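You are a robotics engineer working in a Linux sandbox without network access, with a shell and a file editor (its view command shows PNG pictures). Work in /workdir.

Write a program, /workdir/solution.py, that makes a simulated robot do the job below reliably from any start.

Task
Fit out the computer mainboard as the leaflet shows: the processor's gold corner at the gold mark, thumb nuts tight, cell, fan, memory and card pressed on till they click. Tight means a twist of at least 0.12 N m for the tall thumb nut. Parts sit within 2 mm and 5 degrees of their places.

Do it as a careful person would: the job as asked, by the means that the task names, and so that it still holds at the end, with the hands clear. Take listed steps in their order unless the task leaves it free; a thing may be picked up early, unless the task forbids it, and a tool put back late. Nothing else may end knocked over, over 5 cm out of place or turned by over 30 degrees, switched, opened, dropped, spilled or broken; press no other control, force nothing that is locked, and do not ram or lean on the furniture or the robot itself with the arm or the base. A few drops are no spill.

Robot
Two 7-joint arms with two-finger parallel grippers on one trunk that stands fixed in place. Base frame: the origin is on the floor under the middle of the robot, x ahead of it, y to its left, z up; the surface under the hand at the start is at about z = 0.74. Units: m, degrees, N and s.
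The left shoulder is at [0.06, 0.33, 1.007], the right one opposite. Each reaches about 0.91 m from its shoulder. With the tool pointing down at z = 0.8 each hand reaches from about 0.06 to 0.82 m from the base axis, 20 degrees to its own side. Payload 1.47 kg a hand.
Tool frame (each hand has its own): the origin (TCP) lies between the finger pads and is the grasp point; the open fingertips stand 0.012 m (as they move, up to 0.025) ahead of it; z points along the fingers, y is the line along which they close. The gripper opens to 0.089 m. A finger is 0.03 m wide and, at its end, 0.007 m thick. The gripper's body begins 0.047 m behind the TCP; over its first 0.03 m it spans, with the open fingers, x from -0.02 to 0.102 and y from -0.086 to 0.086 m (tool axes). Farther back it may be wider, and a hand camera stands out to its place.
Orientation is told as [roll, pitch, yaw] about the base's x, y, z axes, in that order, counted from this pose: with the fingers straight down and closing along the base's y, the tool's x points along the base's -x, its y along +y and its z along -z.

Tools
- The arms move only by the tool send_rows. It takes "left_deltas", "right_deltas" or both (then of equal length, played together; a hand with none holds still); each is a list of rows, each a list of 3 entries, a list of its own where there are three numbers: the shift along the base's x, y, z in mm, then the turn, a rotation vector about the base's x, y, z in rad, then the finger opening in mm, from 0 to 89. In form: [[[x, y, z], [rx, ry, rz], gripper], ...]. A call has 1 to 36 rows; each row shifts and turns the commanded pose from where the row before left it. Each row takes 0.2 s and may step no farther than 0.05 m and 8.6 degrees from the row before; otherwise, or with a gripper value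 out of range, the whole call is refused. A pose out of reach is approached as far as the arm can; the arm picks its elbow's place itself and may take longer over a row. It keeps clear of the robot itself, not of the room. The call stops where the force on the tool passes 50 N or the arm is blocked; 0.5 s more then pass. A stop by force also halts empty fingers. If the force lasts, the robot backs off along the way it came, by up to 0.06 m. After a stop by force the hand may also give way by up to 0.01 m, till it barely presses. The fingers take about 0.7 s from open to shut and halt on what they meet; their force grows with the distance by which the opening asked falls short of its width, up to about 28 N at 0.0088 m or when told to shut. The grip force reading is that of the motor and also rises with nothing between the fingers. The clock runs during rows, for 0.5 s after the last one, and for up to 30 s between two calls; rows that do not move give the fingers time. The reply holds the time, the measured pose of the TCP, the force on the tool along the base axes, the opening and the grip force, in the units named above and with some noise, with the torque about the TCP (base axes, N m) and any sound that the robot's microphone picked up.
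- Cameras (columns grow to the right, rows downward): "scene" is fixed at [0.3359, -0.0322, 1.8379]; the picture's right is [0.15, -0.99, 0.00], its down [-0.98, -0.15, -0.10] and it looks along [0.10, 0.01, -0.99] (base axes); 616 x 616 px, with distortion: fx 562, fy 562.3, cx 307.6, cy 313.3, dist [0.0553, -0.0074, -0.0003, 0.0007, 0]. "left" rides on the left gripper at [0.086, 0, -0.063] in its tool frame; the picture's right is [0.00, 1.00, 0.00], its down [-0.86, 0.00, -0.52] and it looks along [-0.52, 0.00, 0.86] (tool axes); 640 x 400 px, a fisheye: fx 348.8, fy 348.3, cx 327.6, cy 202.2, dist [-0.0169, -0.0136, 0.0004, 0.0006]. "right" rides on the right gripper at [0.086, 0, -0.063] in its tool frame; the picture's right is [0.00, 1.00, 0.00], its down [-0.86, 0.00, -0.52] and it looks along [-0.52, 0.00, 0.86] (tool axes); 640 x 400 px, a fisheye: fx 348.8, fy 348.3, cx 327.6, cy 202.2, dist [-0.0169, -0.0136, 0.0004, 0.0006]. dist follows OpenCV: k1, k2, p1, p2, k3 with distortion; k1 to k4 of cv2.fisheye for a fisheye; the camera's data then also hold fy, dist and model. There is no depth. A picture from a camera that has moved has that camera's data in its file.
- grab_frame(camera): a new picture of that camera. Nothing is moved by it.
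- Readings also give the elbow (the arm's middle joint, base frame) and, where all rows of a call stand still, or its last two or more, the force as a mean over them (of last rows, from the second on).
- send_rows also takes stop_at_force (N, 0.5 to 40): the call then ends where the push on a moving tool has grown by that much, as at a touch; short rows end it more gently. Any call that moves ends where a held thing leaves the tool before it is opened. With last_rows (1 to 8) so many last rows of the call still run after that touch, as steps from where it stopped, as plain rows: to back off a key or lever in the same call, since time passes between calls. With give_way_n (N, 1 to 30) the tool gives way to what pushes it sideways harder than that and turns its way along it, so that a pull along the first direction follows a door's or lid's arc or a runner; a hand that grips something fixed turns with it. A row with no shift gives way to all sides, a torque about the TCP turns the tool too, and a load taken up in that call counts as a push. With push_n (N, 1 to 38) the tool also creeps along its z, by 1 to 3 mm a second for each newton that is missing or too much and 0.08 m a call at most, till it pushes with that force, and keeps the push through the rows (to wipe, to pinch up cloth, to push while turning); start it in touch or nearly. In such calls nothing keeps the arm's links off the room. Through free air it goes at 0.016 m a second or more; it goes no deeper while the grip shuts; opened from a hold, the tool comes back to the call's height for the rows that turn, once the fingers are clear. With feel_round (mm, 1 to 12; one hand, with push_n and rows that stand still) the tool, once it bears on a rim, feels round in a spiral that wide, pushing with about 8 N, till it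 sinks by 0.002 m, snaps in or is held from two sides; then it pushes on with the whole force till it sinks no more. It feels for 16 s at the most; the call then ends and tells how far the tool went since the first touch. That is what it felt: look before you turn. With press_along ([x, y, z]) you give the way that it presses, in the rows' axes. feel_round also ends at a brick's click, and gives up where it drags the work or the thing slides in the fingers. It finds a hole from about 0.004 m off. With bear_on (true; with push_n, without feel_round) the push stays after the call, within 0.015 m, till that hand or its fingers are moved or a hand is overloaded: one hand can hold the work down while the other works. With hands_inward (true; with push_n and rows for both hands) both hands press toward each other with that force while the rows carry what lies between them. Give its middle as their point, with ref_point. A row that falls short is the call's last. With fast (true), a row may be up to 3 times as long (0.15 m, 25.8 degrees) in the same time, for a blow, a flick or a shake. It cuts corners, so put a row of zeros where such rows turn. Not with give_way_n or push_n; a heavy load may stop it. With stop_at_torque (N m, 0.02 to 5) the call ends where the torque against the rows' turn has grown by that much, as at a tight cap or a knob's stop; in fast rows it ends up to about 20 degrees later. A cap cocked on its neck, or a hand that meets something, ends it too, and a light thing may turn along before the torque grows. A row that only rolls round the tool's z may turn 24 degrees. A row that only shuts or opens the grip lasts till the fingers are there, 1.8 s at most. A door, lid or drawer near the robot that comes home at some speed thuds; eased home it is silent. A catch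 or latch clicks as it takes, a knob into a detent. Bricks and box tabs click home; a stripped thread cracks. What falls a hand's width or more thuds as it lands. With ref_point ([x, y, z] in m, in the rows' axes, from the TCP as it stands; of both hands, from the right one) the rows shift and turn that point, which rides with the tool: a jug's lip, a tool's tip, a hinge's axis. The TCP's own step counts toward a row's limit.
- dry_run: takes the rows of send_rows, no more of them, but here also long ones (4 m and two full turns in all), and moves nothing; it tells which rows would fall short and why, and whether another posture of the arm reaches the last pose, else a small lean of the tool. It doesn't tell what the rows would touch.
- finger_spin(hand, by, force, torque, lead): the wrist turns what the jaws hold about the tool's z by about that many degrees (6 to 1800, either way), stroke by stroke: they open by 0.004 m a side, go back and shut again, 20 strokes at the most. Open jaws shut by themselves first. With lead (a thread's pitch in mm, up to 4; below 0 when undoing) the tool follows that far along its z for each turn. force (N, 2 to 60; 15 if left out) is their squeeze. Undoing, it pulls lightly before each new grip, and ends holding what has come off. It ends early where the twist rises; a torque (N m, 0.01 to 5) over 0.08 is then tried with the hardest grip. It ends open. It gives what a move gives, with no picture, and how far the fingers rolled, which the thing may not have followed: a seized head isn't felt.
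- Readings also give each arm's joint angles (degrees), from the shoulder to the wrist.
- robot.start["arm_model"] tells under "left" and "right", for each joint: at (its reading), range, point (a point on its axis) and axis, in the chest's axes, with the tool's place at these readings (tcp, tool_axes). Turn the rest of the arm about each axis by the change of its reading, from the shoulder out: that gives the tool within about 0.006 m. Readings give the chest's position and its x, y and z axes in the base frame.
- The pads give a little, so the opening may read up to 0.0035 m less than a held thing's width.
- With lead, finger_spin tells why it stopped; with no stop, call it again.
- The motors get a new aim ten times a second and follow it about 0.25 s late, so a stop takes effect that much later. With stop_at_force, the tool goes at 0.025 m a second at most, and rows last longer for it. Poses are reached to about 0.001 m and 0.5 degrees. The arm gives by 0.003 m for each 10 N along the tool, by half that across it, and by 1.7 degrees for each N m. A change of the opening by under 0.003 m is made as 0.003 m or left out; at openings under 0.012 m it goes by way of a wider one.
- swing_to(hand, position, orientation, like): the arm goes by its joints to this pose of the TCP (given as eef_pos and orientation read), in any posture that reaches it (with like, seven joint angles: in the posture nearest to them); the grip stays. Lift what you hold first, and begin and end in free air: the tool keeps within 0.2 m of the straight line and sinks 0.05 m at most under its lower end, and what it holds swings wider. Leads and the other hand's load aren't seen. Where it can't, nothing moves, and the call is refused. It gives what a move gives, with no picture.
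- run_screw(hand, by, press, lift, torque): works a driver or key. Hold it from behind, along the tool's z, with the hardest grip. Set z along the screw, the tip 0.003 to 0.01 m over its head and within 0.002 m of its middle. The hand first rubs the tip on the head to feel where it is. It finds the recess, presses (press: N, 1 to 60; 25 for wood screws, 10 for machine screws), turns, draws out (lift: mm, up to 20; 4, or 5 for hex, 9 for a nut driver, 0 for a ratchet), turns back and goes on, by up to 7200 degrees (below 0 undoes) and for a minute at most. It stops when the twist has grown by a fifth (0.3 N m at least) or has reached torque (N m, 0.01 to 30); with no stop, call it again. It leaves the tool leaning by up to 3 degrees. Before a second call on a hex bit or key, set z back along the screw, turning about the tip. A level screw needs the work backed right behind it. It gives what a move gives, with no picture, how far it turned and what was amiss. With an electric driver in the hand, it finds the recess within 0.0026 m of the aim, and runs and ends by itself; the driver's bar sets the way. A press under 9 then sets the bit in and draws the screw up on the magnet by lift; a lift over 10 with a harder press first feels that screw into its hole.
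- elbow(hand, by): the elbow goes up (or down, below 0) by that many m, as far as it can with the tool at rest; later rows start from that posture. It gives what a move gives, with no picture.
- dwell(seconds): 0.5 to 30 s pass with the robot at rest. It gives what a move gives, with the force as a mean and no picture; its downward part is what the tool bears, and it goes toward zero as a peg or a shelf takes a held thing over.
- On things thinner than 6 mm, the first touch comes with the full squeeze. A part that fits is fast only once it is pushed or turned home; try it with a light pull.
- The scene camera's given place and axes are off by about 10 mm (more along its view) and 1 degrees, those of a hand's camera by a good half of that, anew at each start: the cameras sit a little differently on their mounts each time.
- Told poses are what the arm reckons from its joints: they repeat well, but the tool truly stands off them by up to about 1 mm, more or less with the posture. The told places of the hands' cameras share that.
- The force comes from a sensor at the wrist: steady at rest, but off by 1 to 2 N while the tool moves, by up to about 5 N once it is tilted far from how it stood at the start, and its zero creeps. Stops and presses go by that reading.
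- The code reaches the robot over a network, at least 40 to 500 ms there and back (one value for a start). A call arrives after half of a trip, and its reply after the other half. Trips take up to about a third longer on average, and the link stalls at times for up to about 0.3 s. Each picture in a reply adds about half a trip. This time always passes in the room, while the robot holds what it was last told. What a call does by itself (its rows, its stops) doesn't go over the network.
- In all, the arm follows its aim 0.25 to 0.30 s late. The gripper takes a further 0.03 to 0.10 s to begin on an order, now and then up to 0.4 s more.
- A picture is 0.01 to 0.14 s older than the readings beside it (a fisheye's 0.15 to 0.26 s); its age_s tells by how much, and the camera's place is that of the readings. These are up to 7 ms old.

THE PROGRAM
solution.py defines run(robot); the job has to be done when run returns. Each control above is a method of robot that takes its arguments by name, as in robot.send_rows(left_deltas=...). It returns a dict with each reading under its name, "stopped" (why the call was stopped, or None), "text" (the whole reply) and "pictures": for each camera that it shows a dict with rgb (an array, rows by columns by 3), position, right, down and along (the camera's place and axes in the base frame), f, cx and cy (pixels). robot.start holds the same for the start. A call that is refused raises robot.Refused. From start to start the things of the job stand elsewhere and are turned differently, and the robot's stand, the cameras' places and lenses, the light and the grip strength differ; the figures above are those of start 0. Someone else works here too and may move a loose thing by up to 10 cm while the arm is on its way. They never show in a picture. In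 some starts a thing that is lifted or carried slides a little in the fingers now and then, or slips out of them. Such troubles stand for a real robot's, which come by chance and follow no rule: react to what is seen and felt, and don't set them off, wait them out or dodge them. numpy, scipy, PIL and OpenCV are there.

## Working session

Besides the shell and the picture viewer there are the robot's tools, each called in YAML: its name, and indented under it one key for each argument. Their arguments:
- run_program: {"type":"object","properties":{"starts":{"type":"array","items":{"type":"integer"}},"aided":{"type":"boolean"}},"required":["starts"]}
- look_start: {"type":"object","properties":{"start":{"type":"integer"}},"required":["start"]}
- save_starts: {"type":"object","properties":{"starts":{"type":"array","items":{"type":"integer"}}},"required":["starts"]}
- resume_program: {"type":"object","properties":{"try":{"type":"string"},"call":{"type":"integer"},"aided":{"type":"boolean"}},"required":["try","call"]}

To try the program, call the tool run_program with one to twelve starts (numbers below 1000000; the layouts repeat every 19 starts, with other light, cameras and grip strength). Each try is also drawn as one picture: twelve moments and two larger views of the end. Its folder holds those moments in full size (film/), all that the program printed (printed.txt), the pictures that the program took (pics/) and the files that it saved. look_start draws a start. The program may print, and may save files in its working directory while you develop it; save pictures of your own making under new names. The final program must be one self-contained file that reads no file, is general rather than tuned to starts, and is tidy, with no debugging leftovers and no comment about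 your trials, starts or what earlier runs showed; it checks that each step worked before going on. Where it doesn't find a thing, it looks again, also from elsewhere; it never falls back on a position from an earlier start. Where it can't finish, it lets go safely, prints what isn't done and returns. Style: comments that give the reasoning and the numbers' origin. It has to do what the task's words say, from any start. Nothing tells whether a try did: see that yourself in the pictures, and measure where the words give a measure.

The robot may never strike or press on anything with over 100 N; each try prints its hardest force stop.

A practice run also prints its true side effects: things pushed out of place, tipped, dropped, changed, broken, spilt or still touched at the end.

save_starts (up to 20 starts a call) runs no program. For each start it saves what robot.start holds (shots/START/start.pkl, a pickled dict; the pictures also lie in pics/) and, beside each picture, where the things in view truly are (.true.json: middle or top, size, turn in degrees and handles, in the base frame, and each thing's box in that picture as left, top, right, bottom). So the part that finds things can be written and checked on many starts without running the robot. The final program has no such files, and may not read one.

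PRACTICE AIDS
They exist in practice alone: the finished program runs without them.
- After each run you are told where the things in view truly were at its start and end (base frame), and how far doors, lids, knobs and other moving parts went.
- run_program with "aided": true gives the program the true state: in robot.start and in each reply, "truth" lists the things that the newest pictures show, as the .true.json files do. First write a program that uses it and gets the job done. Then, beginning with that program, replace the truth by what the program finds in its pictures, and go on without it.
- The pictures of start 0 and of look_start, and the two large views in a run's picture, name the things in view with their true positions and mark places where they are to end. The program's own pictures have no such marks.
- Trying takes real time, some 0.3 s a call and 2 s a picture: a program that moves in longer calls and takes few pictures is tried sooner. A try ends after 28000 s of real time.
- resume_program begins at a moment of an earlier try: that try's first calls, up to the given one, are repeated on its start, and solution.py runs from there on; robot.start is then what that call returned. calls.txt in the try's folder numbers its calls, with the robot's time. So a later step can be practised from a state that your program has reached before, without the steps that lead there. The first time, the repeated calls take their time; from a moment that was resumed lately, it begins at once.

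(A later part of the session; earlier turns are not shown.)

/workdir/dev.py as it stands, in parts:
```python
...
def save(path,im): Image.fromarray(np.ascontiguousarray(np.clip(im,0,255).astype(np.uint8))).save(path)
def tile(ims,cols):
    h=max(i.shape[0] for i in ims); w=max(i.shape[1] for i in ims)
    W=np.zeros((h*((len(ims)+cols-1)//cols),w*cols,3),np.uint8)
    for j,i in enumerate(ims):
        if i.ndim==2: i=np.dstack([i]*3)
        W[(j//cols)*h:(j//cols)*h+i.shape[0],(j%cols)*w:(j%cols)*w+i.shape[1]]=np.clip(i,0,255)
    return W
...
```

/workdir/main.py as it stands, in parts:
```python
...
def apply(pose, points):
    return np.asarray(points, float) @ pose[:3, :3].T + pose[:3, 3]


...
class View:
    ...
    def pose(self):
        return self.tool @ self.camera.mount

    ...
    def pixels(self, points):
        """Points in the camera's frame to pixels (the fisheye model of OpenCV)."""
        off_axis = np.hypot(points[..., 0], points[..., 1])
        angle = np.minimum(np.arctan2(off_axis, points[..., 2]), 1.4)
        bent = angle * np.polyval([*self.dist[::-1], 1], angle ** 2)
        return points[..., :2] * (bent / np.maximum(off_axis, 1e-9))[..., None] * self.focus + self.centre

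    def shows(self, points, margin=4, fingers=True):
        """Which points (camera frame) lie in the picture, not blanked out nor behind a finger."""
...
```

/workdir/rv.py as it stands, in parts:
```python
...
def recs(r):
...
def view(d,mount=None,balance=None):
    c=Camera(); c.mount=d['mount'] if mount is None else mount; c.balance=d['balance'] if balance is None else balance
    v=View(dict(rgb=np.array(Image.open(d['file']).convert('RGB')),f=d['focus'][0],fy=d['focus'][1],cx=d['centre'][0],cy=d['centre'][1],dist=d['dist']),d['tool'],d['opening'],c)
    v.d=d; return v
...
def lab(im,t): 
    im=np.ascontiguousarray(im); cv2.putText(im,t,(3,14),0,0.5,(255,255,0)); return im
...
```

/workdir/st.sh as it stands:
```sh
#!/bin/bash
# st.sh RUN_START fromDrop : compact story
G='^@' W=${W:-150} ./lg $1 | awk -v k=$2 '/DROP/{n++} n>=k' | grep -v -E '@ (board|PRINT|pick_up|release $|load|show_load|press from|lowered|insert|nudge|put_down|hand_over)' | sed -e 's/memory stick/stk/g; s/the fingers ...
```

```bash
cd /workdir && cat src/50_search.py
```

```text
# ---------------------------------------------------------------------------
# Finding things
# ---------------------------------------------------------------------------


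class Rest:
    """A way for a thing to lie. The pose counts from the support under the thing's middle, and
    it may be turned by any of the yaws. It tilts by about the wobble, as on a peg or a mat's edge.
    What has fallen among other things may be propped up at any height, and tilt much more.
    A thing that is leaning falls flat once it is put down in the open."""

    def __init__(self, pose=np.eye(4), yaws=(0, 360), wobble=0.3, leaning=False):
        self.pose, self.yaws, self.wobble, self.leaning = pose, yaws, wobble, leaning
        self.propped, self.flat = False, None

    def fallen(self, propped):
        rest = Rest(self.pose, self.yaws, 15 if propped else max(self.wobble, 6), self.leaning)
        rest.propped, rest.flat = propped, self
        return rest


ROUND = (0, 1)


class Kind:
    """What one sort of thing looks like. It is sought where its hue (weights and least value)
    or, without one, any edge shows densely within the window (mm). The slack (mm) sets how
    finely. A turn by the symmetry about its z leaves it as it was; round things get 15 degrees.
    A small, plain outline fits clutter rather well, so a greater share of it has to match.
    The toppled rests are only looked for after a mishap. The ends are a turn that swaps two like ends."""

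    def __init__(self, name, shape, rests, symmetry, slack, window, hue=None, density=0.1, share=0.35,
                 toppled=(), ends=()):
        self.name, self.shape, self.rests, self.slack, self.share = name, shape, rests, slack, share
        self.symmetry, self.window, self.hue, self.density = symmetry, window, hue, density
        self.fallen, self.propped = ([rest.fallen(propped) for rest in (*rests, *toppled)] for propped in (False, True))
        self.ends = [np.eye(4), *ends]
        self.turns = np.array([end @ turn(z=angle) for end in self.ends for angle in range(0, 360, symmetry)])
        corners = np.concatenate(shape.boxes)
        self.middle = (corners.min(0) + corners.max(0)) / 2
        edges = apply(rests[0].pose, shape.pieces[:, 0])
        self.radius, self.height = max(norm(edges[:, :2], axis=1)), np.median(edges[:, 2])

    def aligned(self, pose, like):
        """Of the poses that look the same as this one, the nearest to the other."""
        pose = max((pose @ end for end in self.ends), key=lambda turned: turned[:3, 2] @ like[:3, 2])
        between = pose[:3, :3].T @ like[:3, :3]
        angle = np.degrees(np.arctan2(between[1, 0] - between[0, 1], between[0, 0] + between[1, 1]))
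        return pose @ turn(z=angle if self.symmetry <= 15 else self.symmetry * round(angle / self.symmetry))


class Thing:
    def __init__(self, kind, pose, rest=None, counts=(0, 0), views=()):
        self.kind, self.pose, self.rest = kind, pose, rest or kind.rests[0]
        self.views, self.looks = list(views), 0  # the pictures that show it, and how often it has been examined
        visible, matching = counts
        self.share, self.evidence = matching / max(visible, 1), matching - BY_CHANCE * visible

    @property
    def middle(self):
        return apply(self.pose, self.kind.middle)

    @property
    def foot(self):
        """The point of its support from which its rest counts."""
        return place_of(self.pose @ inv(self.rest.pose))

    @property
    def solids(self):
        return solids(self.pose, self.kind.shape.boxes)

    @property
    def points(self):
        return np.concatenate([solid[0] + (CUBE * solid[4]) @ solid[1:4] for solid in self.solids])

    @property
    def buried(self):
        """Whether it sticks in the table by more than a picture may err."""
        return self.kind is not LEAFLET and np.min(heights(self.solids)) < TABLE_Z - 8

    def overlaps(self, others):
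        return bool(others) and gaps(self.solids, np.concatenate([other.solids for other in others]), 0).min() < -2.5


def on_side(radius, height, side=90):
    return shift(z=radius) @ turn(y=side) @ shift(z=-height / 2)


BY_CHANCE = 0.33  # the share of a wrong outline that may meet edges all the same
NUT_LYING = shift(z=7.5) @ turn(y=83.6) @ shift(z=-22.5)  # on its tip and the rim of its knob
CARD_FACE_UP = shift(0, 31, 1.5) @ turn(x=90)
CARD_FACE_DOWN = shift(0, -31, 10.7) @ turn(y=4.8) @ turn(x=-90)  # on its bracket and its cooler

MAINBOARD = Kind('mainboard', BOARD, [Rest(shift(z=TRAY))], 360, 5, 60, (GREEN, 0.1))
LEAFLET = Kind('leaflet', leaflet_shape(), [Rest(LEAFLET_LEAN, (-15, 15))], 360, 5, 30)
PEG_MAT = Kind('peg mat', peg_mat_shape(), [Rest()], 360, 8, 60, (-GOLD, -0.08), 0.4)
CLIP_MAT = Kind('clip mat', clip_mat_shape(), [Rest(yaws=(0, 180))], 180, 8, 60, (-GOLD, -0.08), 0.4)
MATS = PEG_MAT, CLIP_MAT
PROCESSOR = Kind('processor', processor_shape(), [Rest()], 360, 2.5, 45, (GREEN, 0.12),
                 toppled=[Rest(over(4.4), (0, 90))])
CELL = Kind('cell', cell_shape(), [Rest(yaws=ROUND)], 15, 1.5, 24, density=0.2, share=0.55,
            toppled=[Rest(over(3.2), ROUND),
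                     *(Rest(on_side(z, 3.2, slant), wobble=12, leaning=True) for z, slant in ((7.6, 40), (10, 72)))])
SPACER = Kind('spacer', spacer_shape(), [Rest(yaws=ROUND)], 15, 1.3, 12, density=0.3, share=0.66,
              toppled=[Rest(on_side(6, 12), (0, 180))], ends=[over(12)])
SINK = Kind('heat sink', sink_shape(), [Rest(yaws=(0, 180))], 180, 3, 50, density=0.45)
NUT = Kind('thumb nut', nut_shape(), [Rest(NUT_LYING, wobble=6), Rest(yaws=ROUND, wobble=2)], 15, 2.3, 18,
           density=0.3, share=0.42, toppled=[Rest(over(45), ROUND, 2)])
FAN = Kind('fan', fan_shape(), [Rest(yaws=(0, 90))], 90, 3, 25, (BLUE, 0.25),
           toppled=[Rest(over(15), (0, 90)), Rest(on_side(28, 15))])
STICK = Kind('memory stick', stick_shape(), [Rest(wobble=3)], 360, 3, 25, (RED, 0.5), share=0.47,
             toppled=[*(Rest(on_side(3.4, 33.5, side)) for side in (90, -90)), Rest(over(33.5)),
                      *(Rest(on_side(14.5, 33.5, side), wobble=12, leaning=True) for side in (30, -30))])
CARD = Kind('card', card_shape(), [Rest(CARD_FACE_UP, wobble=5), Rest(CARD_FACE_DOWN, wobble=5)], 360, 3.5, 35,
            (BLUE, 0.25))

SIDEWAYS = 240  # farther to the side of a camera, things are too small and too much hidden
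CLOSE_BY = 12  # the radius within which a thing is sought finely, where it has been seen before


def promising(kind, view, centre, radius, z, pitch, upturned):
    """The places round the centre where this picture may show the middle of such a thing. If it
    may be upturned, its hue may be hidden."""
    eye = view.pose[:2, 3]
    if norm(centre - eye) > radius + SIDEWAYS:
        return np.zeros((0, 2))
    low = np.maximum(centre - radius, eye - SIDEWAYS) - kind.window
    high = np.minimum(centre + radius, eye + SIDEWAYS) + kind.window
    grid = lattice(low[0], high[0], low[1], high[1], pitch)
    points = at_height(grid, z + kind.height)
    colours, shown = view.plan(points)
    brightness, density = colours.mean(-1) + 20, kind.density
    if view.changed is not None:
        cue, density = view.is_new(view.pixels(apply(inv(view.pose), points))) > 0, 0.4
    else:
        cue = norm(cv2.morphologyEx(colours, cv2.MORPH_GRADIENT, np.ones((3, 3))), axis=-1) > 0.2 * brightness
        if kind.hue:
            cue = (cue & upturned) | (colours @ kind.hue[0] > kind.hue[1] * brightness)
    cue &= cv2.erode(np.uint8(shown), np.ones((3, 3))) > 0
    window = int(kind.window / pitch) | 1
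    dense = (cv2.blur(np.float32(cue), (window, window)) > density) | (radius <= CLOSE_BY)
    return grid[dense & shown & (norm(grid - centre, axis=-1) <= radius) & (norm(grid - eye, axis=-1) <= SIDEWAYS)]


def guesses(kind, rests, view, centre, radius, floor):
    """Rough poses of such a thing round the centre, each with its score."""
    slack = kind.slack / 2 if radius <= CLOSE_BY else kind.slack
    upturned = kind is not STICK and any(tilt_of(rest.pose) > 140 for rest in rests)  # a stick is red all round
    places = promising(kind, view, centre[:2], radius, floor(centre), 1.5 * slack, upturned)
    tiles = np.floor(places / np.clip(1.8 * kind.radius, 15, 100))
    for tile in np.unique(tiles, axis=0):
        here = places[(tiles == tile).all(1)]
        middle = here.mean(0)
        support = shift(*middle, floor(middle))
        for rest in rests:
            for yaw in np.arange(*rest.yaws, np.degrees(1.7 * slack / kind.radius)):
                pose = support @ turn(z=yaw) @ rest.pose
                scores = sweep(kind.shape, view, pose, here - middle, slack)
                yield scores.max(), Thing(kind, shift(*(here[scores.argmax()] - middle)) @ pose, rest)


def fitted_to(views, guess, floor, older=()):
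    """The thing near the guess that best fits the nearest three pictures and the older ones, or None."""
    kind, rest, foot, pose = guess.kind, guess.rest, guess.foot, guess.pose
    eyes = sorted((v for v in views if v.shows(apply(inv(v.pose), foot), fingers=False)),
                  key=lambda view: norm(place_of(view.pose) - foot))[:3] + list(older)
    if not eyes:
        return None
    if not rest.propped:
        # The guess slides along the line of sight onto the support that is really under it.
        sight = foot - place_of(eyes[0].pose)
        pose = shift(*sight * (floor(foot) - foot[2]) / sight[2]) @ pose
    spread = [8, 8, 0.6 + 0.4 * rest.wobble, rest.wobble, rest.wobble, 10]
    pose, _ = refine(kind.shape, eyes, pose, spread, (int(4 + 2 * kind.slack), 5, 3, 2))
    visible, matching = np.sum([matches(view, kind.shape, inv(view.pose) @ pose) for view in eyes], 0)
    # A few edges match anywhere, so at least two thirds of one whole outline are asked for.
    visible = max(visible, 0.67 * len(kind.shape.seen_from(apply(inv(pose), place_of(eyes[0].pose)))))
    return Thing(kind, pose, rest, (visible, matching), eyes) if matching > BY_CHANCE * visible else None


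def best_of(things):
    return max(filter(None, things), key=lambda thing: thing.evidence, default=None)


def search(kind, rests, views, floor, known, centre, radius, last_seen=None, older=()):
    """The best match of this kind round the centre, clear of the known things, or None."""
    taken = [thing for thing in known if thing.kind not in MATS or kind in MATS]
    views = [view.without(taken) for view in views]
    rough = [scored for view in views for scored in guesses(kind, rests, view, centre, radius, floor)]
    rough.sort(key=lambda scored: -scored[0])
    tried = [last_seen] if last_seen else []
    for rest in rests:  # each gets its turn, as a simple outline scores higher by chance
        enough = len(tried) + 4 + 6 // len(rests)
        for guess in [guess for _, guess in rough if guess.rest is rest][:200]:
            if len(tried) < enough and not any(alike(guess, other) for other in tried) and not guess.overlaps(taken):
                tried.append(guess)

    def best_fit(candidates):
        fits = (fitted_to(views, guess, floor, older) for guess in candidates)
        return best_of(fit for fit in fits if fit and not fit.overlaps(taken) and not fit.buried)

    # A fit can catch on a highlight or a shadow, so it is begun again from all round.
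    found = best_fit(tried)
    for size in 0.8, 2.2, 2.2, 0.8:
        if found and (size < 1 or found.share < 0.75):
            nudged = [Thing(kind, shift(*by) @ found.pose, found.rest) for by in circle(0, 0, size * kind.slack, 6)]
            found = best_of([found, best_fit(nudged)])
    # What has fallen shows its plainer sides, and may be partly hidden.
    return found if found and found.share > kind.share * (0.9 if found.rest.flat else 1) else None


def shows_plus(cell):
    """Whether the face of the cell that is up has the dark plus sign in its middle."""
    face = cell.pose if cell.pose[2, 2] > 0 else cell.pose @ over(3.2)
    shades = []
    for view in cell.views[:2]:
        middle, ring = (view.colours(apply(face, at_height(circle(0, 0, radius, 8), 3.2))).mean(-1)
                        for radius in (0.5, 6.5))
        if len(middle) and len(ring):
            shades.append(middle.min() / np.median(ring))
    return min(shades, default=0) < 0.87


def shows_label(fan):
    """Whether the side of the fan that is up has the blue label on its hub."""
    face = fan.pose if fan.pose[2, 2] > 0 else fan.pose @ over(15)
    colours = np.concatenate([view.colours(apply(face, at_height(circle(0, 0, 4, 8), 14))) for view in fan.views[:3]])
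    return not len(colours) or np.median(colours @ BLUE / (colours.mean(-1) + 20)) > 0.15


# These have the same outline from both sides, so a mark has to tell which side is up.
SHOWS_TOP = {CELL: shows_plus, FAN: shows_label}


def alike(a, b):
    return a.rest is b.rest and norm(a.middle - b.middle) < 3 * a.kind.slack and apart(a.pose, b.pose)[1] < 20
```

```bash
cd /workdir && ./st.sh 39_274 0; echo; ./st.sh 39_278 0; cat rv.py; cat runs/038_start274/printed.txt
```

```text
calibrate right
table 740.26
polish [645.3 71.7 756.7] yaw -86.3 tilt 0.0 0.87 [-3.4 -0.8 5.8]
calibrate left
table 739.96
polish [646.2 71.7 756.4] yaw -86.3 tilt 0.0 0.90 [-0.3 -1.4 -6.1]
survey 11
note True leaflet [789.4 82.9 740.] yaw 1.6 tilt 60.1 0.79 ev 65 rest 0
note True peg mat [630.3 331.3 739.9] yaw -101.5 tilt 0.2 0.68 ev 245 rest 0
note True clip mat [658. -207.3 739.9] yaw 96.3 tilt 0.4 0.74 ev 81 rest 0
note True stk [650.4 -132.8 744.8] yaw -83.7 tilt 3.1 0.68 ev 215 rest 0 TRUE-mid [-0.5 -0.3 -0.6] tilt 3 yaw -84.0
note True stk [655.1 -174.6 744.8] yaw -83.7 tilt 2.4 0.61 ev 147 rest 0 TRUE-mid [-1.1 0.3 -0.6] tilt 3 yaw -84.0
note True card [619.9 -270. 755.7] yaw -166.9 tilt 92.0 0.70 ev 105 rest 1 TRUE-mid [0.1 -1. -0.2] tilt 90 yaw -167.0
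note True fan [500.3 -203.6 739.8] yaw 37.9 tilt 0.0 0.93 ev 157 rest 0 TRUE-mid [-0.3 -0.5 -0.3] tilt 0 yaw -52.0
note True heat sink [338.2 -118.1 740.1] yaw 111.7 tilt 0.2 0.77 ev 222 rest 0 TRUE-mid [-0.3 0.1 -0.6] tilt 0 yaw 112.0
note True processor [552.8 291.2 751.] yaw -101.4 tilt 0.1 0.88 ev 287 rest 0 TRUE-mid [-0.8 -0.2 -0.2] tilt 0 yaw -102.0
note True thumb nut [694.2 235.5 748.2] yaw 73.2 tilt 82.2 0.64 ev 73 rest 0 TRUE-mid [0. -0.7 0.7] tilt 83 yaw -107.0
note True thumb nut [665.3 314.9 748.4] yaw 69.6 tilt 83.5 0.63 ev 52 rest 0 TRUE-mid [-0.1 -1.2 1.] tilt 83 yaw -107.0
note True thumb nut [613.9 314.1 751.1] yaw 164.8 tilt 93.2 0.58 ev 38 rest 0 TRUE-mid [-2.6 -1.2 5.2] tilt 94 yaw -11.0
note True thumb nut [638.3 -147.7 748.5] yaw -174.3 tilt 81.7 0.47 ev 11 rest 0 TRUE-mid [85. 404.5 0.3] tilt 83 yaw -107.0
find thumb nut True 16s
note True cell [569.8 374.8 750.8] yaw -0.0 tilt 0.0 1.00 ev 45 rest 0 TRUE-mid [-0.8 -0.8 0.6] tilt 0 yaw -102.0
note True spacer [506. 122.7 740.1] yaw -0.5 tilt 0.0 0.93 ev 101 rest 0 TRUE-mid [-1. 0.3 -0.1] tilt 0 yaw -69.0
note True spacer [440.3 133. 740.1] yaw 0.1 tilt 0.0 0.92 ev 99 rest 0 TRUE-mid [-0.3 0. -0.1] tilt 0 yaw 163.0
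note True spacer [688.2 301.6 744.1] yaw -0.7 tilt 0.0 0.88 ev 92 rest 0 TRUE-mid [-0.2 -0.6 -0.1] tilt 0 yaw -132.0
note True spacer [808.5 376.1 740.1] yaw -0.6 tilt 0.0 0.91 ev 65 rest 0 TRUE-mid [-0.5 -1.1 -0.1] tilt 0 yaw -93.0
END left: {'processor': 1,'cell': 1,'spacer': 4,'heat sink': 1,'thumb nut': 4,'fan': 1,'stk': 2,'card': 1} calls 81 140 s wall,52 s cpu 205

calibrate right
table 739.26
polish [581.8 3.7 755.7] yaw -93.3 tilt 0.0 0.85 [-4.8 7.3 7.2]
calibrate left
table 739.96
polish [581.3 5.1 756.4] yaw -93.2 tilt 0.0 0.87 [-2.5 -1.8 -6.2]
survey 11
note True leaflet [801.3 4.3 739.9] yaw -1.6 tilt 60.0 0.76 ev 51 rest 0
note True peg mat [613.8 289.1 739.9] yaw -95.0 tilt 0.3 0.74 ev 269 rest 0
note True clip mat [646.6 -234.1 739.7] yaw 93.2 tilt 0.3 0.89 ev 92 rest 0
note True stk [642.7 -159.2 744.1] yaw -86.8 tilt 2.4 0.69 ev 183 rest 0 TRUE-mid [0.2 1. 0.1] tilt 3 yaw -87.0
note True stk [645. -201. 744.4] yaw -86.9 tilt 2.6 0.72 ev 158 rest 0 TRUE-mid [-0.1 0.7 -0.1] tilt 3 yaw -87.0
note True card [690.5 -370.1 742.7] yaw 157.1 tilt 88.1 0.71 ev 161 rest 0 TRUE-mid [0.2 1.9 -0.5] tilt 88 yaw 157.0
note True fan [381.9 -386.4 740.2] yaw 49.6 tilt 0.0 0.96 ev 99 rest 0 TRUE-mid [1.1 1.4 -0.7] tilt 0 yaw 49.0
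note True heat sink [468.7 -188.9 740.4] yaw 153.3 tilt 0.0 0.83 ev 302 rest 0 TRUE-mid [0.3 -0.1 -0.9] tilt 0 yaw -27.0
note True processor [541.2 240.4 751.7] yaw -94.9 tilt 0.0 0.83 ev 277 rest 0 TRUE-mid [0.8 -0.4 -0.9] tilt 0 yaw -95.0
note True thumb nut [707. 407.8 745.5] yaw 157.7 tilt 84.4 0.69 ev 69 rest 0 TRUE-mid [1.2 0.2 -0.7] tilt 83 yaw -131.0
note True thumb nut [741.7 108.1 748.2] yaw -32.5 tilt 90.0 0.63 ev 72 rest 0 TRUE-mid [-0. -1.9 -1.3] tilt 83 yaw 126.0
note True thumb nut [693.7 226.3 745.7] yaw -119.0 tilt 77.9 0.58 ev 61 rest 0 TRUE-mid [1.2 -0.2 1.6] tilt 83 yaw 60.0
note True thumb nut [752.8 307.7 745.7] yaw -45.9 tilt 84.2 0.73 ev 80 rest 0 TRUE-mid [0.7 0.2 -1.] tilt 83 yaw 75.0
note True cell [548.5 325. 750.9] yaw -0.0 tilt 0.0 1.00 ev 32 rest 0 TRUE-mid [0.5 -0. 0.5] tilt 0 yaw -95.0
note True spacer [469.7 185.6 740.4] yaw -0.2 tilt 0.0 0.95 ev 104 rest 0 TRUE-mid [0.3 -0.6 -0.4] tilt 0 yaw -65.0
note True spacer [578.6 359.5 744.1] yaw -0.5 tilt 0.0 0.93 ev 101 rest 0 TRUE-mid [0.4 -0.5 -0.1] tilt 0 yaw 61.0
note True spacer [436.9 129.3 740.1] yaw 0.5 tilt 0.0 0.77 ev 74 rest 0 TRUE-mid [0.1 -0.3 -0.1] tilt 0 yaw 172.0
note True spacer [516.4 323.8 744.1] yaw -0.2 tilt 0.0 0.91 ev 65 rest 0 TRUE-mid [0.6 0.2 -0.1] tilt 0 yaw -24.0
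END left: {'processor': 1,'cell': 1,'spacer': 4,'heat sink': 1,'thumb nut': 4,'fan': 1,'stk': 2,'card': 1} calls 81 132 s wall,40 s cpu 202
"""views of a development run, rebuilt offline"""
import os
os.environ['OMP_NUM_THREADS']='1'; os.environ['OPENBLAS_NUM_THREADS']='1'
from dev import *
KS={k.name:k for k in vars(main).values() if isinstance(k,Kind)}
def rdir(r):
    a,b=str(r).split('_'); return '/workdir/runs/%03d_start%s'%(int(a),b)
def recs(r):
    out=[]
    with open(rdir(r)+'/views.pkl','rb') as f:
        while True:
            try: out.append(pickle.load(f))
            except EOFError: break
    files=sorted((p for p in glob.glob(rdir(r)+'/pics/*.png') if not os.path.basename(p).startswith('000_')),key=lambda p:int(os.path.basename(p).split('_')[0]))
    for d,p in zip(out,files):
        d['file']=p; assert d['arm'] in p
    return out[:len(files)]
def view(d,mount=None,balance=None):
    c=Camera(); c.mount=d['mount'] if mount is None else mount; c.balance=d['balance'] if balance is None else balance
    v=View(dict(rgb=np.array(Image.open(d['file']).convert('RGB')),f=d['focus'][0],fy=d['focus'][1],cx=d['centre'][0],cy=d['centre'][1],dist=d['dist']),d['tool'],d['opening'],c)
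    v.d=d; return v
def rest_of(k,p,r):
    R=k.rests+k.fallen+k.propped
    if r<len(k.rests): return R[r]
    return max(k.propped if r>=len(k.rests)+len(k.fallen) else k.fallen,key=lambda q:(p@inv(q.pose))[2,2])
def scene(d):
    s=Scene(); s.board=d['board']; s.things=[Thing(KS[n],p,rest_of(KS[n],p,r)) for n,p,r in d['things']]; s.mounted=[(KS[n],p) for n,p in d['mounted']]; return s
def near(R,n): return min(R,key=lambda d:abs(d['n']-n))
class Fake: pass
def arms(r):
    f=Fake(); f.start=pickle.load(open(rdir(r)+'/start.pkl','rb')); return Arm(f,'left'),Arm(f,'right')
def lab(im,t): 
    im=np.ascontiguousarray(im); cv2.putText(im,t,(3,14),0,0.5,(255,255,0)); return im
if __name__=='__main__':
    R=recs(sys.argv[1]); ds=[near(R,int(n)) for n in sys.argv[2:]]
    save('/workdir/v/rv.png',tile([lab(view(d).raw,'%d %s %s'%(d['n'],d['arm'],'/'.join(d['stack']))) for d in ds],2 if len(ds)>1 else 1))
the thumb nut is not where it was; trying again
the thumb nut is not where it was; trying again
the thumb nut is not where it was; trying again
the thumb nut lies otherwise than it seemed; trying again
the thumb nut lies otherwise than it seemed; trying again
the fingers did not get hold of the thumb nut; trying again
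the thumb nut lies otherwise than it seemed; trying again
the fingers did not get hold of the thumb nut; trying again
the thumb nut is not where it was; trying again
the fingers did not get hold of the thumb nut; trying again
the thumb nut is not where it was; trying again
the thumb nut is not where it was; trying again
the thumb nut is not where it was; trying again
the thumb nut lies otherwise than it seemed; trying again
the fingers did not get hold of the thumb nut; trying again
the thumb nut is not where it was; trying again
the thumb nut is not where it was; trying again
the thumb nut is not where it was; trying again
the thumb nut lies otherwise than it seemed; trying again
the fingers did not get hold of the thumb nut; trying again
the thumb nut is not where it was; trying again
the thumb nut lies otherwise than it seemed; trying again
the thumb nut is not where it was; trying again
the thumb nut is not where it was; trying again
the thumb nut lies otherwise than it seemed; trying again
the thumb nut lies otherwise than it seemed; trying again
the thumb nut is not where it was; trying again
Stopped, as the thumb nut could not be fitted. Not done: 1 x thumb nut, 1 x fan, 2 x memory stick, 1 x card
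```

```bash
cd /workdir && cat dev.py | head -80; cat > k55.py <<'E'
from rv import *
R=recs('39_274'); S=[i for i,d in enumerate(R) if d['stack']==['survey']][:11]; V=[view(R[i]) for i in S]
P=np.array([683,440,748.])
ims=[]
for i,v in zip(S,V):
    q=apply(inv(v.pose),P)
    if v.shows(q,fingers=False):
        u=v.pixels(q[None])[0].astype(int); print(i,u,v.pose[:3,3].round(),v.shows(q))
        x0=np.clip(u[0]-60,0,520); y0=np.clip(u[1]-50,0,300)
        ims.append(lab(cv2.resize(v.raw[y0:y0+100,x0:x0+120],None,fx=4,fy=4,interpolation=cv2.INTER_CUBIC),str(i)))
save('v/a.png',tile(ims,3))
E
python3 k55.py
```

```text
import glob,pickle,sys,copy,time
src=''.join(open(f).read() for f in sorted(glob.glob('/workdir/src/*.py')))
open('/workdir/main.py','w').write(src)
sys.path.insert(0,'/workdir')
from main import *
import main
from PIL import Image
np.set_printoptions(precision=2,suppress=True,linewidth=170)
def save(path,im): Image.fromarray(np.ascontiguousarray(np.clip(im,0,255).astype(np.uint8))).save(path)
def tile(ims,cols):
    h=max(i.shape[0] for i in ims); w=max(i.shape[1] for i in ims)
    W=np.zeros((h*((len(ims)+cols-1)//cols),w*cols,3),np.uint8)
    for j,i in enumerate(ims):
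        if i.ndim==2: i=np.dstack([i]*3)
        W[(j//cols)*h:(j//cols)*h+i.shape[0],(j%cols)*w:(j%cols)*w+i.shape[1]]=np.clip(i,0,255)
    return W
def draw(view,items,scale=2,crop=None,size=None,label=''):
    """items: (shape,pose) in base frame; green=match, red=miss"""
    pts=[];res=[]
    for shape,pose in items:
        pieces,px,nr=view.outline(shape,inv(view.pose)@pose)
        if not len(pieces): continue
        off,st=view.edges_near(pieces,px,nr,2); ok=np.clip(st/CLEAR_EDGE-0.5,0,1)*np.clip(2-1.4*np.abs(off),0,1)>0.5
        res.append((px,nr,ok)); pts.append(px)
    x0,y0,x1,y1=0,0,640,400
    if crop is not None and pts:
        P=np.vstack(pts); c=(P.min(0)+P.max(0))/2; h=max((P.max(0)-P.min(0)).max()/2+crop,20)
        x0,y0,x1,y1=int(c[0]-h),int(c[1]-h),int(c[0]-h)+int(2*h),int(c[1]-h)+int(2*h)
    if size: scale=size/(x1-x0)
    M=np.array([[scale,0,-x0*scale],[0,scale,-y0*scale]],float)
    im=cv2.warpAffine(view.raw,M,(int((x1-x0)*scale),int((y1-y0)*scale)),flags=cv2.INTER_CUBIC)
    for px,nr,ok in res:
        for p,n,o in zip(px,nr,ok):
            q=(p-[x0,y0])*scale; t=n[::-1]*[1,-1]*1.5
            cv2.line(im,tuple(np.int32((q-t)*16)),tuple(np.int32((q+t)*16)),(0,255,0) if o else (255,0,255),1,cv2.LINE_AA,4)
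    cv2.putText(im,label,(3,14),0,0.45,(255,255,0))
    return im
from scipy.optimize import least_squares
def fitdims(make,p0,vp,reaches=(4,3,2,2),sig=2.0,fixed=()):
    """make(p)->Shape with constant piece count; vp: list of (view, pose)"""
    p=np.array(p0,float); p0=p.copy(); n0=len(make(p).pieces)
    for reach in reaches:
        S=make(p); base=S.pieces[:,0].copy(); J=[]
        for i in range(len(p)):
            for e in (0.01,-0.01):
                q=p.copy(); q[i]+=e; T=make(q)
                if len(T.pieces)==len(base): break
            J.append((T.pieces[:,0]-base)/e)
        J=np.array(J); key={tuple(pc.ravel()):i for i,pc in enumerate(S.pieces)}
        F=[]
        for v,pose in vp:
            rel=inv(v.pose)@pose; pc,px,nr=v.outline(S,rel)
            if not len(pc): continue
            off,st=v.edges_near(pc,px,nr,reach); ok=st>CLEAR_EDGE; idx=np.array([key[tuple(a.ravel())] for a in pc])[ok]
            F.append((v,rel,idx,(px+off[:,None]*nr)[ok],nr[ok]))
        def f(d):
            P=base+np.einsum('i,inj->nj',d,J)
            return np.concatenate([np.sum((v.pixels(apply(rel,P[idx]))-e)*nr,1) for v,rel,idx,e,nr in F]+[(p+d-p0)/np.where(np.isin(np.arange(len(p)),fixed),0.001,sig)*0.3])
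        r=least_squares(f,np.zeros(len(p)),loss='cauchy',f_scale=0.4); p=p+r.x
    return p,np.median(np.abs(r.fun)),len(r.fun)
def ortho(view,pose,x0,x1,y0,y1,res=0.25,grid=10,label=''):
    """plane z=0 of pose; x right, y up"""
    u,w=np.meshgrid(np.arange(x0,x1,res),np.arange(y1,y0,-res))
    P=apply(inv(view.pose)@pose,np.stack([u,w,0*u],-1)); px=view.pixels(P).astype(np.float32)
    im=cv2.remap(view.raw,px[...,0],px[...,1],cv2.INTER_CUBIC)
    if grid:
        for x in np.arange(np.ceil(x0/grid)*grid,x1,grid):
            for y in np.arange(np.ceil(y0/grid)*grid,y1,grid):
                c=(int(round((x-x0)/res)),int(round((y1-y)/res))); cv2.drawMarker(im,c,(255,0,255) if x and y else (0,255,255),cv2.MARKER_CROSS,4)
    cv2.putText(im,label,(3,14),0,0.45,(255,255,0))
    return im
def zsweep(views,pose,x,y,r,z0,z1,dz=0.2):
    best=[]
    for z in np.arange(z0,z1,dz):
        ps=[ortho(v,pose@shift(z=z),x-r,x+r,y-r,y+r,0.3,0).astype(float) for v in views]
        ps=[p-p.mean((0,1)) for p in ps]; ps=np.array([p.ravel()/norm(p) for p in ps]); n=len(ps)
        best.append((round(((ps@ps.T).sum()-n)/(n*n-n),2),round(z,1)))
    m=max(b[0] for b in best)
    return m,round(np.mean([b[1] for b in best if b[0]==m]),1)
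11 [278 316] [ 771.  400. 1007.] [False]
12 [230  99] [ 601.  360. 1006.] [ True]
```

View /workdir/v/a.png

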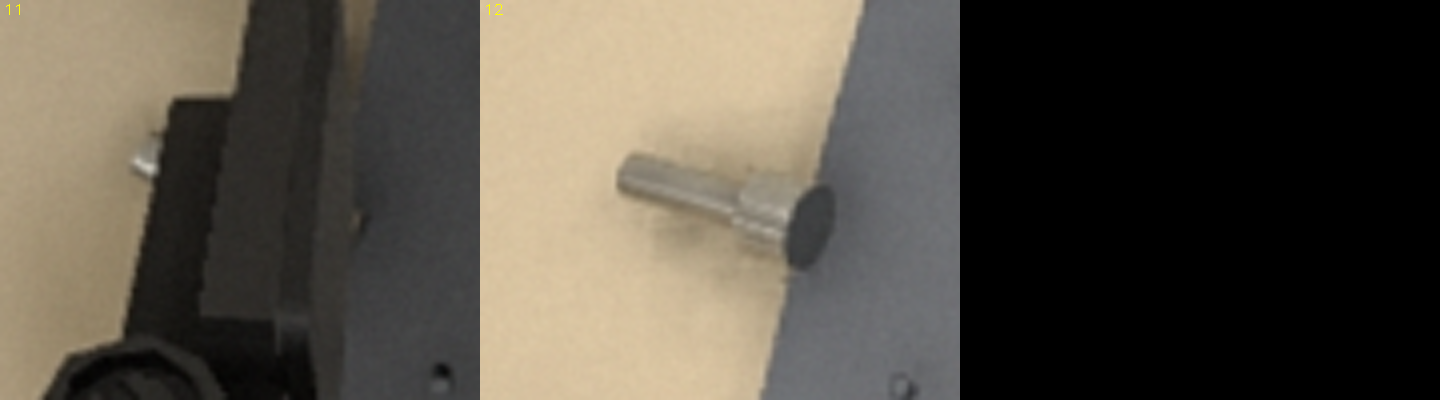

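```bash
cd /workdir && cat src/20_vision.py
```

```text
# ---------------------------------------------------------------------------
# Seeing: edge models, fitted to the pictures of the hand cameras
# ---------------------------------------------------------------------------

# How the inside of an outline differs from what lies round it, as weights of red, green
# and blue. The hues sum to zero, so shade and shadow don't count. ANY takes every change.
LIGHT, DARK = unit([1, 1, 1]), unit([-1, -1, -1])
GREEN, GOLD = unit([-1, 1, 0]), unit([1, 0, -1])
BLUE, RED = unit([-1, 0, 1]), unit([2, -1, -1])
ANY = np.zeros(3)


def rect(x0, x1, y0, y1):
    return [(x0, y0), (x1, y0), (x1, y1), (x0, y1)]


def square(x, y, half):
    return rect(x - half, x + half, y - half, y + half)


def circle(x, y, radius, sides=24):
    angles = np.arange(sides) * 2 * np.pi / sides
    return np.c_[np.cos(angles), np.sin(angles)] * radius * 1.004 + (x, y)


class Shape:
    """A thing as short pieces of edge, and as boxes that hide edges and stand in the way."""

    def __init__(self, *boxes):
        self.boxes = list(boxes)
        # A piece: place, direction, outward direction, its two faces' normals, contrast.
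        self.pieces = np.zeros((0, 6, 3))

    def edge(self, a, b, outward, face, other_face, contrast, spacing):
        a, b = np.asarray(a, float), np.asarray(b, float)
        count = max(1, round(norm(b - a) / spacing))
        pieces = np.tile(np.array([a, unit(b - a), unit(outward), face, other_face, contrast]), (count, 1, 1))
        pieces[:, 0] += (np.arange(count)[:, None] + 0.5) / count * (b - a)
        self.pieces = np.concatenate([self.pieces, pieces])
        return self

    def patch(self, outline, z, contrast, spacing=2.0):
        """A flat mark that faces +z. Outlines run anticlockwise."""
        for a, b in zip(outline, np.roll(outline, -1, 0)):
            side = unit([b[1] - a[1], a[0] - b[0], 0])
            self.edge([*a, z], [*b, z], side, UP, np.zeros(3), contrast, spacing)
        return self

    def prism(self, outline, z0, z1, contrast, spacing=2.0):
        """A body of one colour; only its silhouette is looked for."""
        following = np.roll(outline, -1, 0)
        sides = [unit([b[1] - a[1], a[0] - b[0], 0]) for a, b in zip(outline, following)]
        for a, b, side, before in zip(outline, following, sides, np.roll(sides, 1, 0)):
            self.edge([*a, z1], [*b, z1], side + UP, UP, side, contrast, spacing)
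            self.edge([*a, z0], [*b, z0], side - UP, -UP, side, contrast, spacing)
            if z1 - z0 > 2 * spacing:
                self.edge([*a, z0], [*a, z1], side + before, before, side, contrast, spacing)
        return self

    def add(self, other, pose):
        """Takes in another shape, put at this pose."""
        pieces = other.pieces.copy()
        pieces[:, :5] = pieces[:, :5] @ pose[:3, :3].T
        pieces[:, 0] += pose[:3, 3]
        self.pieces = np.concatenate([self.pieces, pieces])
        for corners in other.boxes:
            corners = apply(pose, list(itertools.product(*corners.T)))
            self.boxes.append(np.array([corners.min(0), corners.max(0)]))
        return self

    def seen_from(self, eye):
        """The pieces that show as an outline: one of their faces is turned to the eye, one not.
        A flat mark that is seen nearly edge-on is left out, as it would match any line."""
        first, second = np.einsum('nkj,nj->kn', self.pieces[:, 3:5], unit(eye - self.pieces[:, 0]))
        pieces = self.pieces[np.where(self.pieces[:, 4].any(-1), (first > 0) != (second > 0), first > 0.15)]
        # The boxes are shrunk a little so that they don't hide their own edges.
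        shrunk = [b + np.minimum(0.7, (b[1] - b[0]) / 2.5) * [[1], [-1]] for b in self.boxes]
        return pieces[~hidden(pieces[:, 0], eye, shrunk)]


def tip_z(opening):
    """How far the fingertips stand ahead of the TCP. They swing on 55 mm links, which gives
    the stated 12 mm when open and 25 mm at the most."""
    return np.sqrt(55.0 ** 2 - (opening / 2 - 8.9) ** 2) - 30.04


# Points all over a cube, for the lens bends a box's edges.
CUBE = np.array(list(itertools.product(np.linspace(-1, 1, 5), repeat=3)))


class View:
    """A picture of a hand camera, with the tool's pose and the opening at that moment."""

    def __init__(self, picture, tool, opening, camera):
        self.tool, self.opening, self.camera = tool, opening, camera
        self.raw, self.original = picture['rgb'], self
        self.changed = None  # a mask, if only what has changed since an earlier picture is of interest
        self.blank = np.zeros(self.raw.shape[:2], np.uint8)
        self.focus = np.array([picture['f'], picture.get('fy', picture['f'])])
        self.centre = np.array([picture['cx'], picture['cy']])
        self.dist = np.asarray(picture['dist'], float)[:4]
        self.size = np.array(self.raw.shape[1::-1])
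        tip, half = tip_z(opening), opening / 2
        finger = [box(-17, 17, half - 1.5, half + 11, -30, tip + 1.5), box(-20, 20, half - 5, half + 30, -60, tip - 36)]
        self.fingers = finger + [opposite(b) for b in finger]

    @property
    def pose(self):
        return self.tool @ self.camera.mount

    def without(self, things, margin=2.5):
        """The same view with these things blanked out, lest their edges be taken for another's."""
        view = copy.copy(self)
        view.blank = self.blank.copy()
        for solid in (solid for thing in things for solid in thing.solids):
            hull = self.pixels(apply(inv(self.pose), solid[0] + (CUBE * (solid[4] + margin)) @ solid[1:4]))
            cv2.fillConvexPoly(view.blank, cv2.convexHull(np.int32(hull)), 1)
        return view

    def since(self, earlier, z):
        """The same view, in which only what is new counts. The earlier one is from nearly the
        same place; the two are laid over each other for things at about this height."""
        grid = np.float32(np.indices(self.size)).T
        lens = np.c_[np.diag([*self.focus, 1])[:, :2], [*self.centre, 1]]
        rays = at_height(cv2.fisheye.undistortPoints(grid.reshape(-1, 1, 2), lens, self.dist).reshape(grid.shape), 1.0)
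        points = rays * (z - self.pose[2, 3]) / (rays @ self.pose[2, :3])[..., None]
        before = earlier.pixels(apply(inv(earlier.pose) @ self.pose, points))
        # The arm may sway by a pixel, and fine fins flicker from picture to picture.
        now = self.sample(grid, 1.6)
        then = np.array([earlier.sample(before + slip, 1.6) for slip in circle(0, 0, 1.3, 6)])
        grain = np.minimum(*(cv2.blur(norm(view.sample(at) - view.sample(at, 1.6), axis=-1), (7, 7))
                             for view, at in ((self, grid), (earlier, before))))
        change = norm(now - np.clip(now, then.min(0), then.max(0)), axis=-1) > 0.14 * (now.mean(-1) + 20) + 2 * grain
        view = copy.copy(self)
        view.changed = cv2.dilate(np.float32(cv2.blur(np.float32(change), (7, 7)) > 0.55), np.ones((7, 7)))
        return view

    def is_new(self, pixels):
        """1 where these pixels show something that counts, else 0."""
        return 1.0 if self.changed is None else cv2.remap(self.changed, np.float32(pixels), None, cv2.INTER_NEAREST)

    def pixels(self, points):
        """Points in the camera's frame to pixels (the fisheye model of OpenCV)."""
        off_axis = np.hypot(points[..., 0], points[..., 1])
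        angle = np.minimum(np.arctan2(off_axis, points[..., 2]), 1.4)
        bent = angle * np.polyval([*self.dist[::-1], 1], angle ** 2)
        return points[..., :2] * (bent / np.maximum(off_axis, 1e-9))[..., None] * self.focus + self.centre

    def shows(self, points, margin=4, fingers=True):
        """Which points (camera frame) lie in the picture, not blanked out nor behind a finger."""
        pixels = self.pixels(points)
        # The lens leaves the picture's corners black, from a radius of about 1.03 f on.
        inside = ((pixels > margin) & (pixels < self.size - 1 - margin)).all(-1)
        inside &= norm((pixels - self.centre) / self.focus, axis=-1) < 1.0
        inside &= self.blank[tuple(np.int32(np.clip(pixels, 0, self.size - 1)).T[::-1])] == 0
        if fingers:
            mount = self.camera.mount
            inside &= ~hidden(apply(mount, points), place_of(mount), self.fingers)
        return inside

    def sample(self, pixels, blur=0.7):
        picture = smoothed(self.original, blur, tuple(self.camera.balance))
        return cv2.remap(picture, pixels.astype(np.float32), None, cv2.INTER_LINEAR, None, cv2.BORDER_REPLICATE)

    def colours(self, points):
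        """The colours at those of the points (base frame) that the picture shows."""
        points = apply(inv(self.pose), points)
        points = points[self.shows(points)]
        return self.sample(self.pixels(points)[None])[0] if len(points) else np.zeros((0, 3))

    def plan(self, grid):
        """The picture laid onto a grid of points (base frame), and where it shows them."""
        points = apply(inv(self.pose), grid)
        return self.sample(self.pixels(points)), self.shows(points.reshape(-1, 3)).reshape(grid.shape[:2])

    def outline(self, shape, relative):
        """The visible pieces of a shape at this pose in the camera's frame: the pieces, their
        pixels, and their outward normals in the picture."""
        return self.trace(shape.seen_from(place_of(inv(relative))), relative)

    def trace(self, pieces, relative):
        pieces = pieces[self.shows(apply(relative, pieces[:, 0]))]
        here, ahead, outside = (self.pixels(apply(relative, pieces[:, 0] + 0.2 * d))
                                for d in (0, pieces[:, 1], pieces[:, 2]))
        normal = unit(ahead - here)[:, ::-1] * [1, -1]
        normal *= np.sign(np.sum(normal * (outside - here), 1))[:, None]
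        return pieces, here, normal

    def edges_near(self, pieces, pixels, normal, reach):
        """For each piece the offset (px, along its normal) and the strength of the best edge."""
        offsets = np.arange(-reach - 2, reach + 3)
        line = pixels[:, None] + offsets[:, None] * normal[:, None]
        across = normal[:, None, ::-1] * [1, -1]
        profile = sum(self.sample(line + k * across) for k in (-1, 0, 1)) / 3
        strength = contrast_of(profile[:, :-2], profile[:, 2:], pieces[:, None, 5], relative=False)
        brightness = profile.mean((1, 2))[:, None] + 40
        before, middle, after = strength[:, :-2], strength[:, 1:-1], strength[:, 2:]
        peak = ((middle >= before) & (middle > after)) * self.is_new(line[:, 2:-2])
        # Among clear edges the nearest wins; a faint one must be much nearer.
        merit = peak * np.clip(middle / brightness, 0, 0.3) ** 0.5 * np.exp(-0.5 * (offsets[2:-2] / (0.7 * reach)) ** 2)
        # Bright metal has highlights just inside its outline, so of its edges the outermost wins.
        farther_out = np.maximum.accumulate((middle * peak)[:, ::-1], 1)[:, ::-1]
        farther_out = np.c_[farther_out[:, 1:], np.zeros(len(pieces))] * ~pieces[:, 5].any(-1)[:, None]
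        merit /= 1 + np.clip(farther_out / brightness / CLEAR_EDGE, 0, 1.5) ** 2 / 2
        best = np.arange(len(pieces)), merit.argmax(1)
        curve = np.minimum(before[best] - 2 * middle[best] + after[best], -1e-6)
        fine = np.clip(0.5 * (before[best] - after[best]) / curve, -0.5, 0.5)
        return offsets[2:-2][best[1]] + fine, (middle * peak / brightness)[best]


@functools.lru_cache(maxsize=8)
def smoothed(view, blur, balance):
    return cv2.GaussianBlur(view.raw * np.float32(balance), (0, 0), blur)


def contrast_of(inside, outside, weights, relative=True):
    change = inside - outside
    contrast = np.where(weights.any(-1), np.einsum('...j,...j', change, weights),
                        0.8 * np.sqrt(np.einsum('...j,...j', change, change)))
    return contrast / (np.einsum('...j->...', inside + outside) / 6 + 40) if relative else contrast


CLEAR_EDGE = 0.06  # relative contrast over 2 px; grain and the mats' shading stay under half of it


def adjust(sightings, spread, reaches=(8, 5, 3, 2)):
    """Finds the unknowns that lay model edges best on picture edges.

    A sighting is (view, shape, relative), where relative(unknowns) is the shape's pose in the
    camera's frame. The unknowns start at zero and are expected within their spread.
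    Returns them, and for each sighting the count of visible pieces and of those that match.
    """
    spread = np.asarray(spread, float)
    x = np.zeros(len(spread))
    free = np.flatnonzero(spread)
    for reach in reaches:
        found = []
        for view, shape, relative in sightings:
            pieces, pixels, normal = view.outline(shape, relative(x))
            if len(pieces):
                offset, strength = view.edges_near(pieces, pixels, normal, reach)
                found.append((view, relative, pieces[:, 0], pixels + offset[:, None] * normal, normal, strength))
        if not found:
            return x, np.zeros((len(sightings), 2))

        def misses(x):
            return np.concatenate([np.sum((view.pixels(apply(relative(x), points)) - edge) * normal, 1)
                                   for view, relative, points, edge, normal, _ in found])

        strength = np.concatenate([f[5] for f in found])
        trust = np.clip(strength / CLEAR_EDGE - 0.5, 0, 1)
        miss = misses(x)
        slopes = np.stack([(misses(x + 0.01 * np.eye(len(x))[i]) - miss) / 0.01 for i in free], 1)
        # Neighbouring pieces err together, so each counts as if good to about 2 px.
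        prior, change = 4 / spread[free] ** 2, np.zeros(len(free))
        for scale in np.geomspace(reach, 0.2 * reach + 0.1, 6):
            weight = trust / (1 + ((miss + slopes @ change) / scale) ** 2) ** 1.5
            change = np.linalg.solve(slopes.T @ (slopes * weight[:, None]) + np.diag(prior),
                                     -slopes.T @ (weight * miss) - prior * x[free])
        x[free] += change
    return x, np.array([matches(view, shape, relative(x)) for view, shape, relative in sightings])


def matches(view, shape, relative):
    """The count of the shape's visible pieces, and of those with a clear edge within a pixel."""
    pieces, pixels, normal = view.outline(shape, relative)
    if not len(pieces):
        return 0, 0
    offset, strength = view.edges_near(pieces, pixels, normal, 2)
    return len(pieces), np.sum(np.clip(strength / CLEAR_EDGE - 0.5, 0, 1) * np.clip(2 - 1.4 * np.abs(offset), 0, 1))


def share(counts):
    """The share of matching pieces; a handful of them proves nothing."""
    visible, matching = np.sum(counts, 0)
    return matching / max(visible, 25)


def refine(shape, views, pose, spread, reaches=(8, 5, 3, 2)):
    """The best pose near this one, and its share of matching edges. The spread (three shifts,
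    three turns) counts along the base's axes, round the pose's origin."""
    origin = shift(*place_of(pose))
    axes = inv(origin) @ pose
    sightings = [(view, shape, lambda x, before=inv(view.pose) @ origin: before @ step(x) @ axes) for view in views]
    x, counts = adjust(sightings, spread, reaches)
    return origin @ step(x) @ axes, share(counts)


def sweep(shape, view, pose, offsets, slack):
    """How well the shape's outline fits (1 at best) at this pose moved by each of the level
    offsets. An edge may be off by about the slack (mm)."""
    to_camera = inv(view.pose)
    whole = shape.seen_from(apply(inv(pose), place_of(view.pose)))
    whole = whole[np.linspace(0, len(whole) - 1, min(len(whole), 80)).astype(int)]
    pieces, pixels, normal = view.trace(whole, to_camera @ pose)
    if len(pieces) < 8:
        return np.zeros(len(offsets))
    # Over a few centimetres the pixels follow the offsets in proportion.
    points = apply(to_camera @ pose, pieces[:, 0])
    slopes = np.array([view.pixels(points + to_camera[:3, k]) - pixels for k in (0, 1)])
    moved = pixels + np.tensordot(offsets, slopes, 1)
    reach = max(1.3, slack * np.median(norm(slopes, axis=-1)))
    blur = max(0.7, round(reach) / 2)
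    core, inside, outside, beyond = (view.sample(moved + k * reach * normal, blur) for k in (-2, -1, 1, 2.5))
    fit = contrast_of(inside, outside, pieces[:, 5]) / (2 * CLEAR_EDGE)
    # Bright metal mirrors the ground along its flanks, so its core counts too. And as an edge of
    # any colour is found all over clutter, it needs plain ground beyond it.
    plain = ~pieces[:, 5].any(-1)
    core, clutter = (contrast_of(c[:, plain], outside[:, plain], ANY) / (2 * CLEAR_EDGE) for c in (core, beyond))
    fit[:, plain] = np.clip(np.maximum(core, fit[:, plain]) - clutter + 0.2, 0, 1)
    return (np.clip(fit, -0.5, 1) * view.is_new(moved)).sum(1) / max(len(pieces), 0.7 * len(whole))


def lattice(x0, x1, y0, y1, pitch):
    return np.stack(np.meshgrid(np.arange(x0, x1 + 1e-6, pitch), np.arange(y0, y1 + 1e-6, pitch), indexing='ij'), -1)


def at_height(places, z):
    return np.concatenate([places, np.broadcast_to(z, places.shape[:-1])[..., None]], -1)
```

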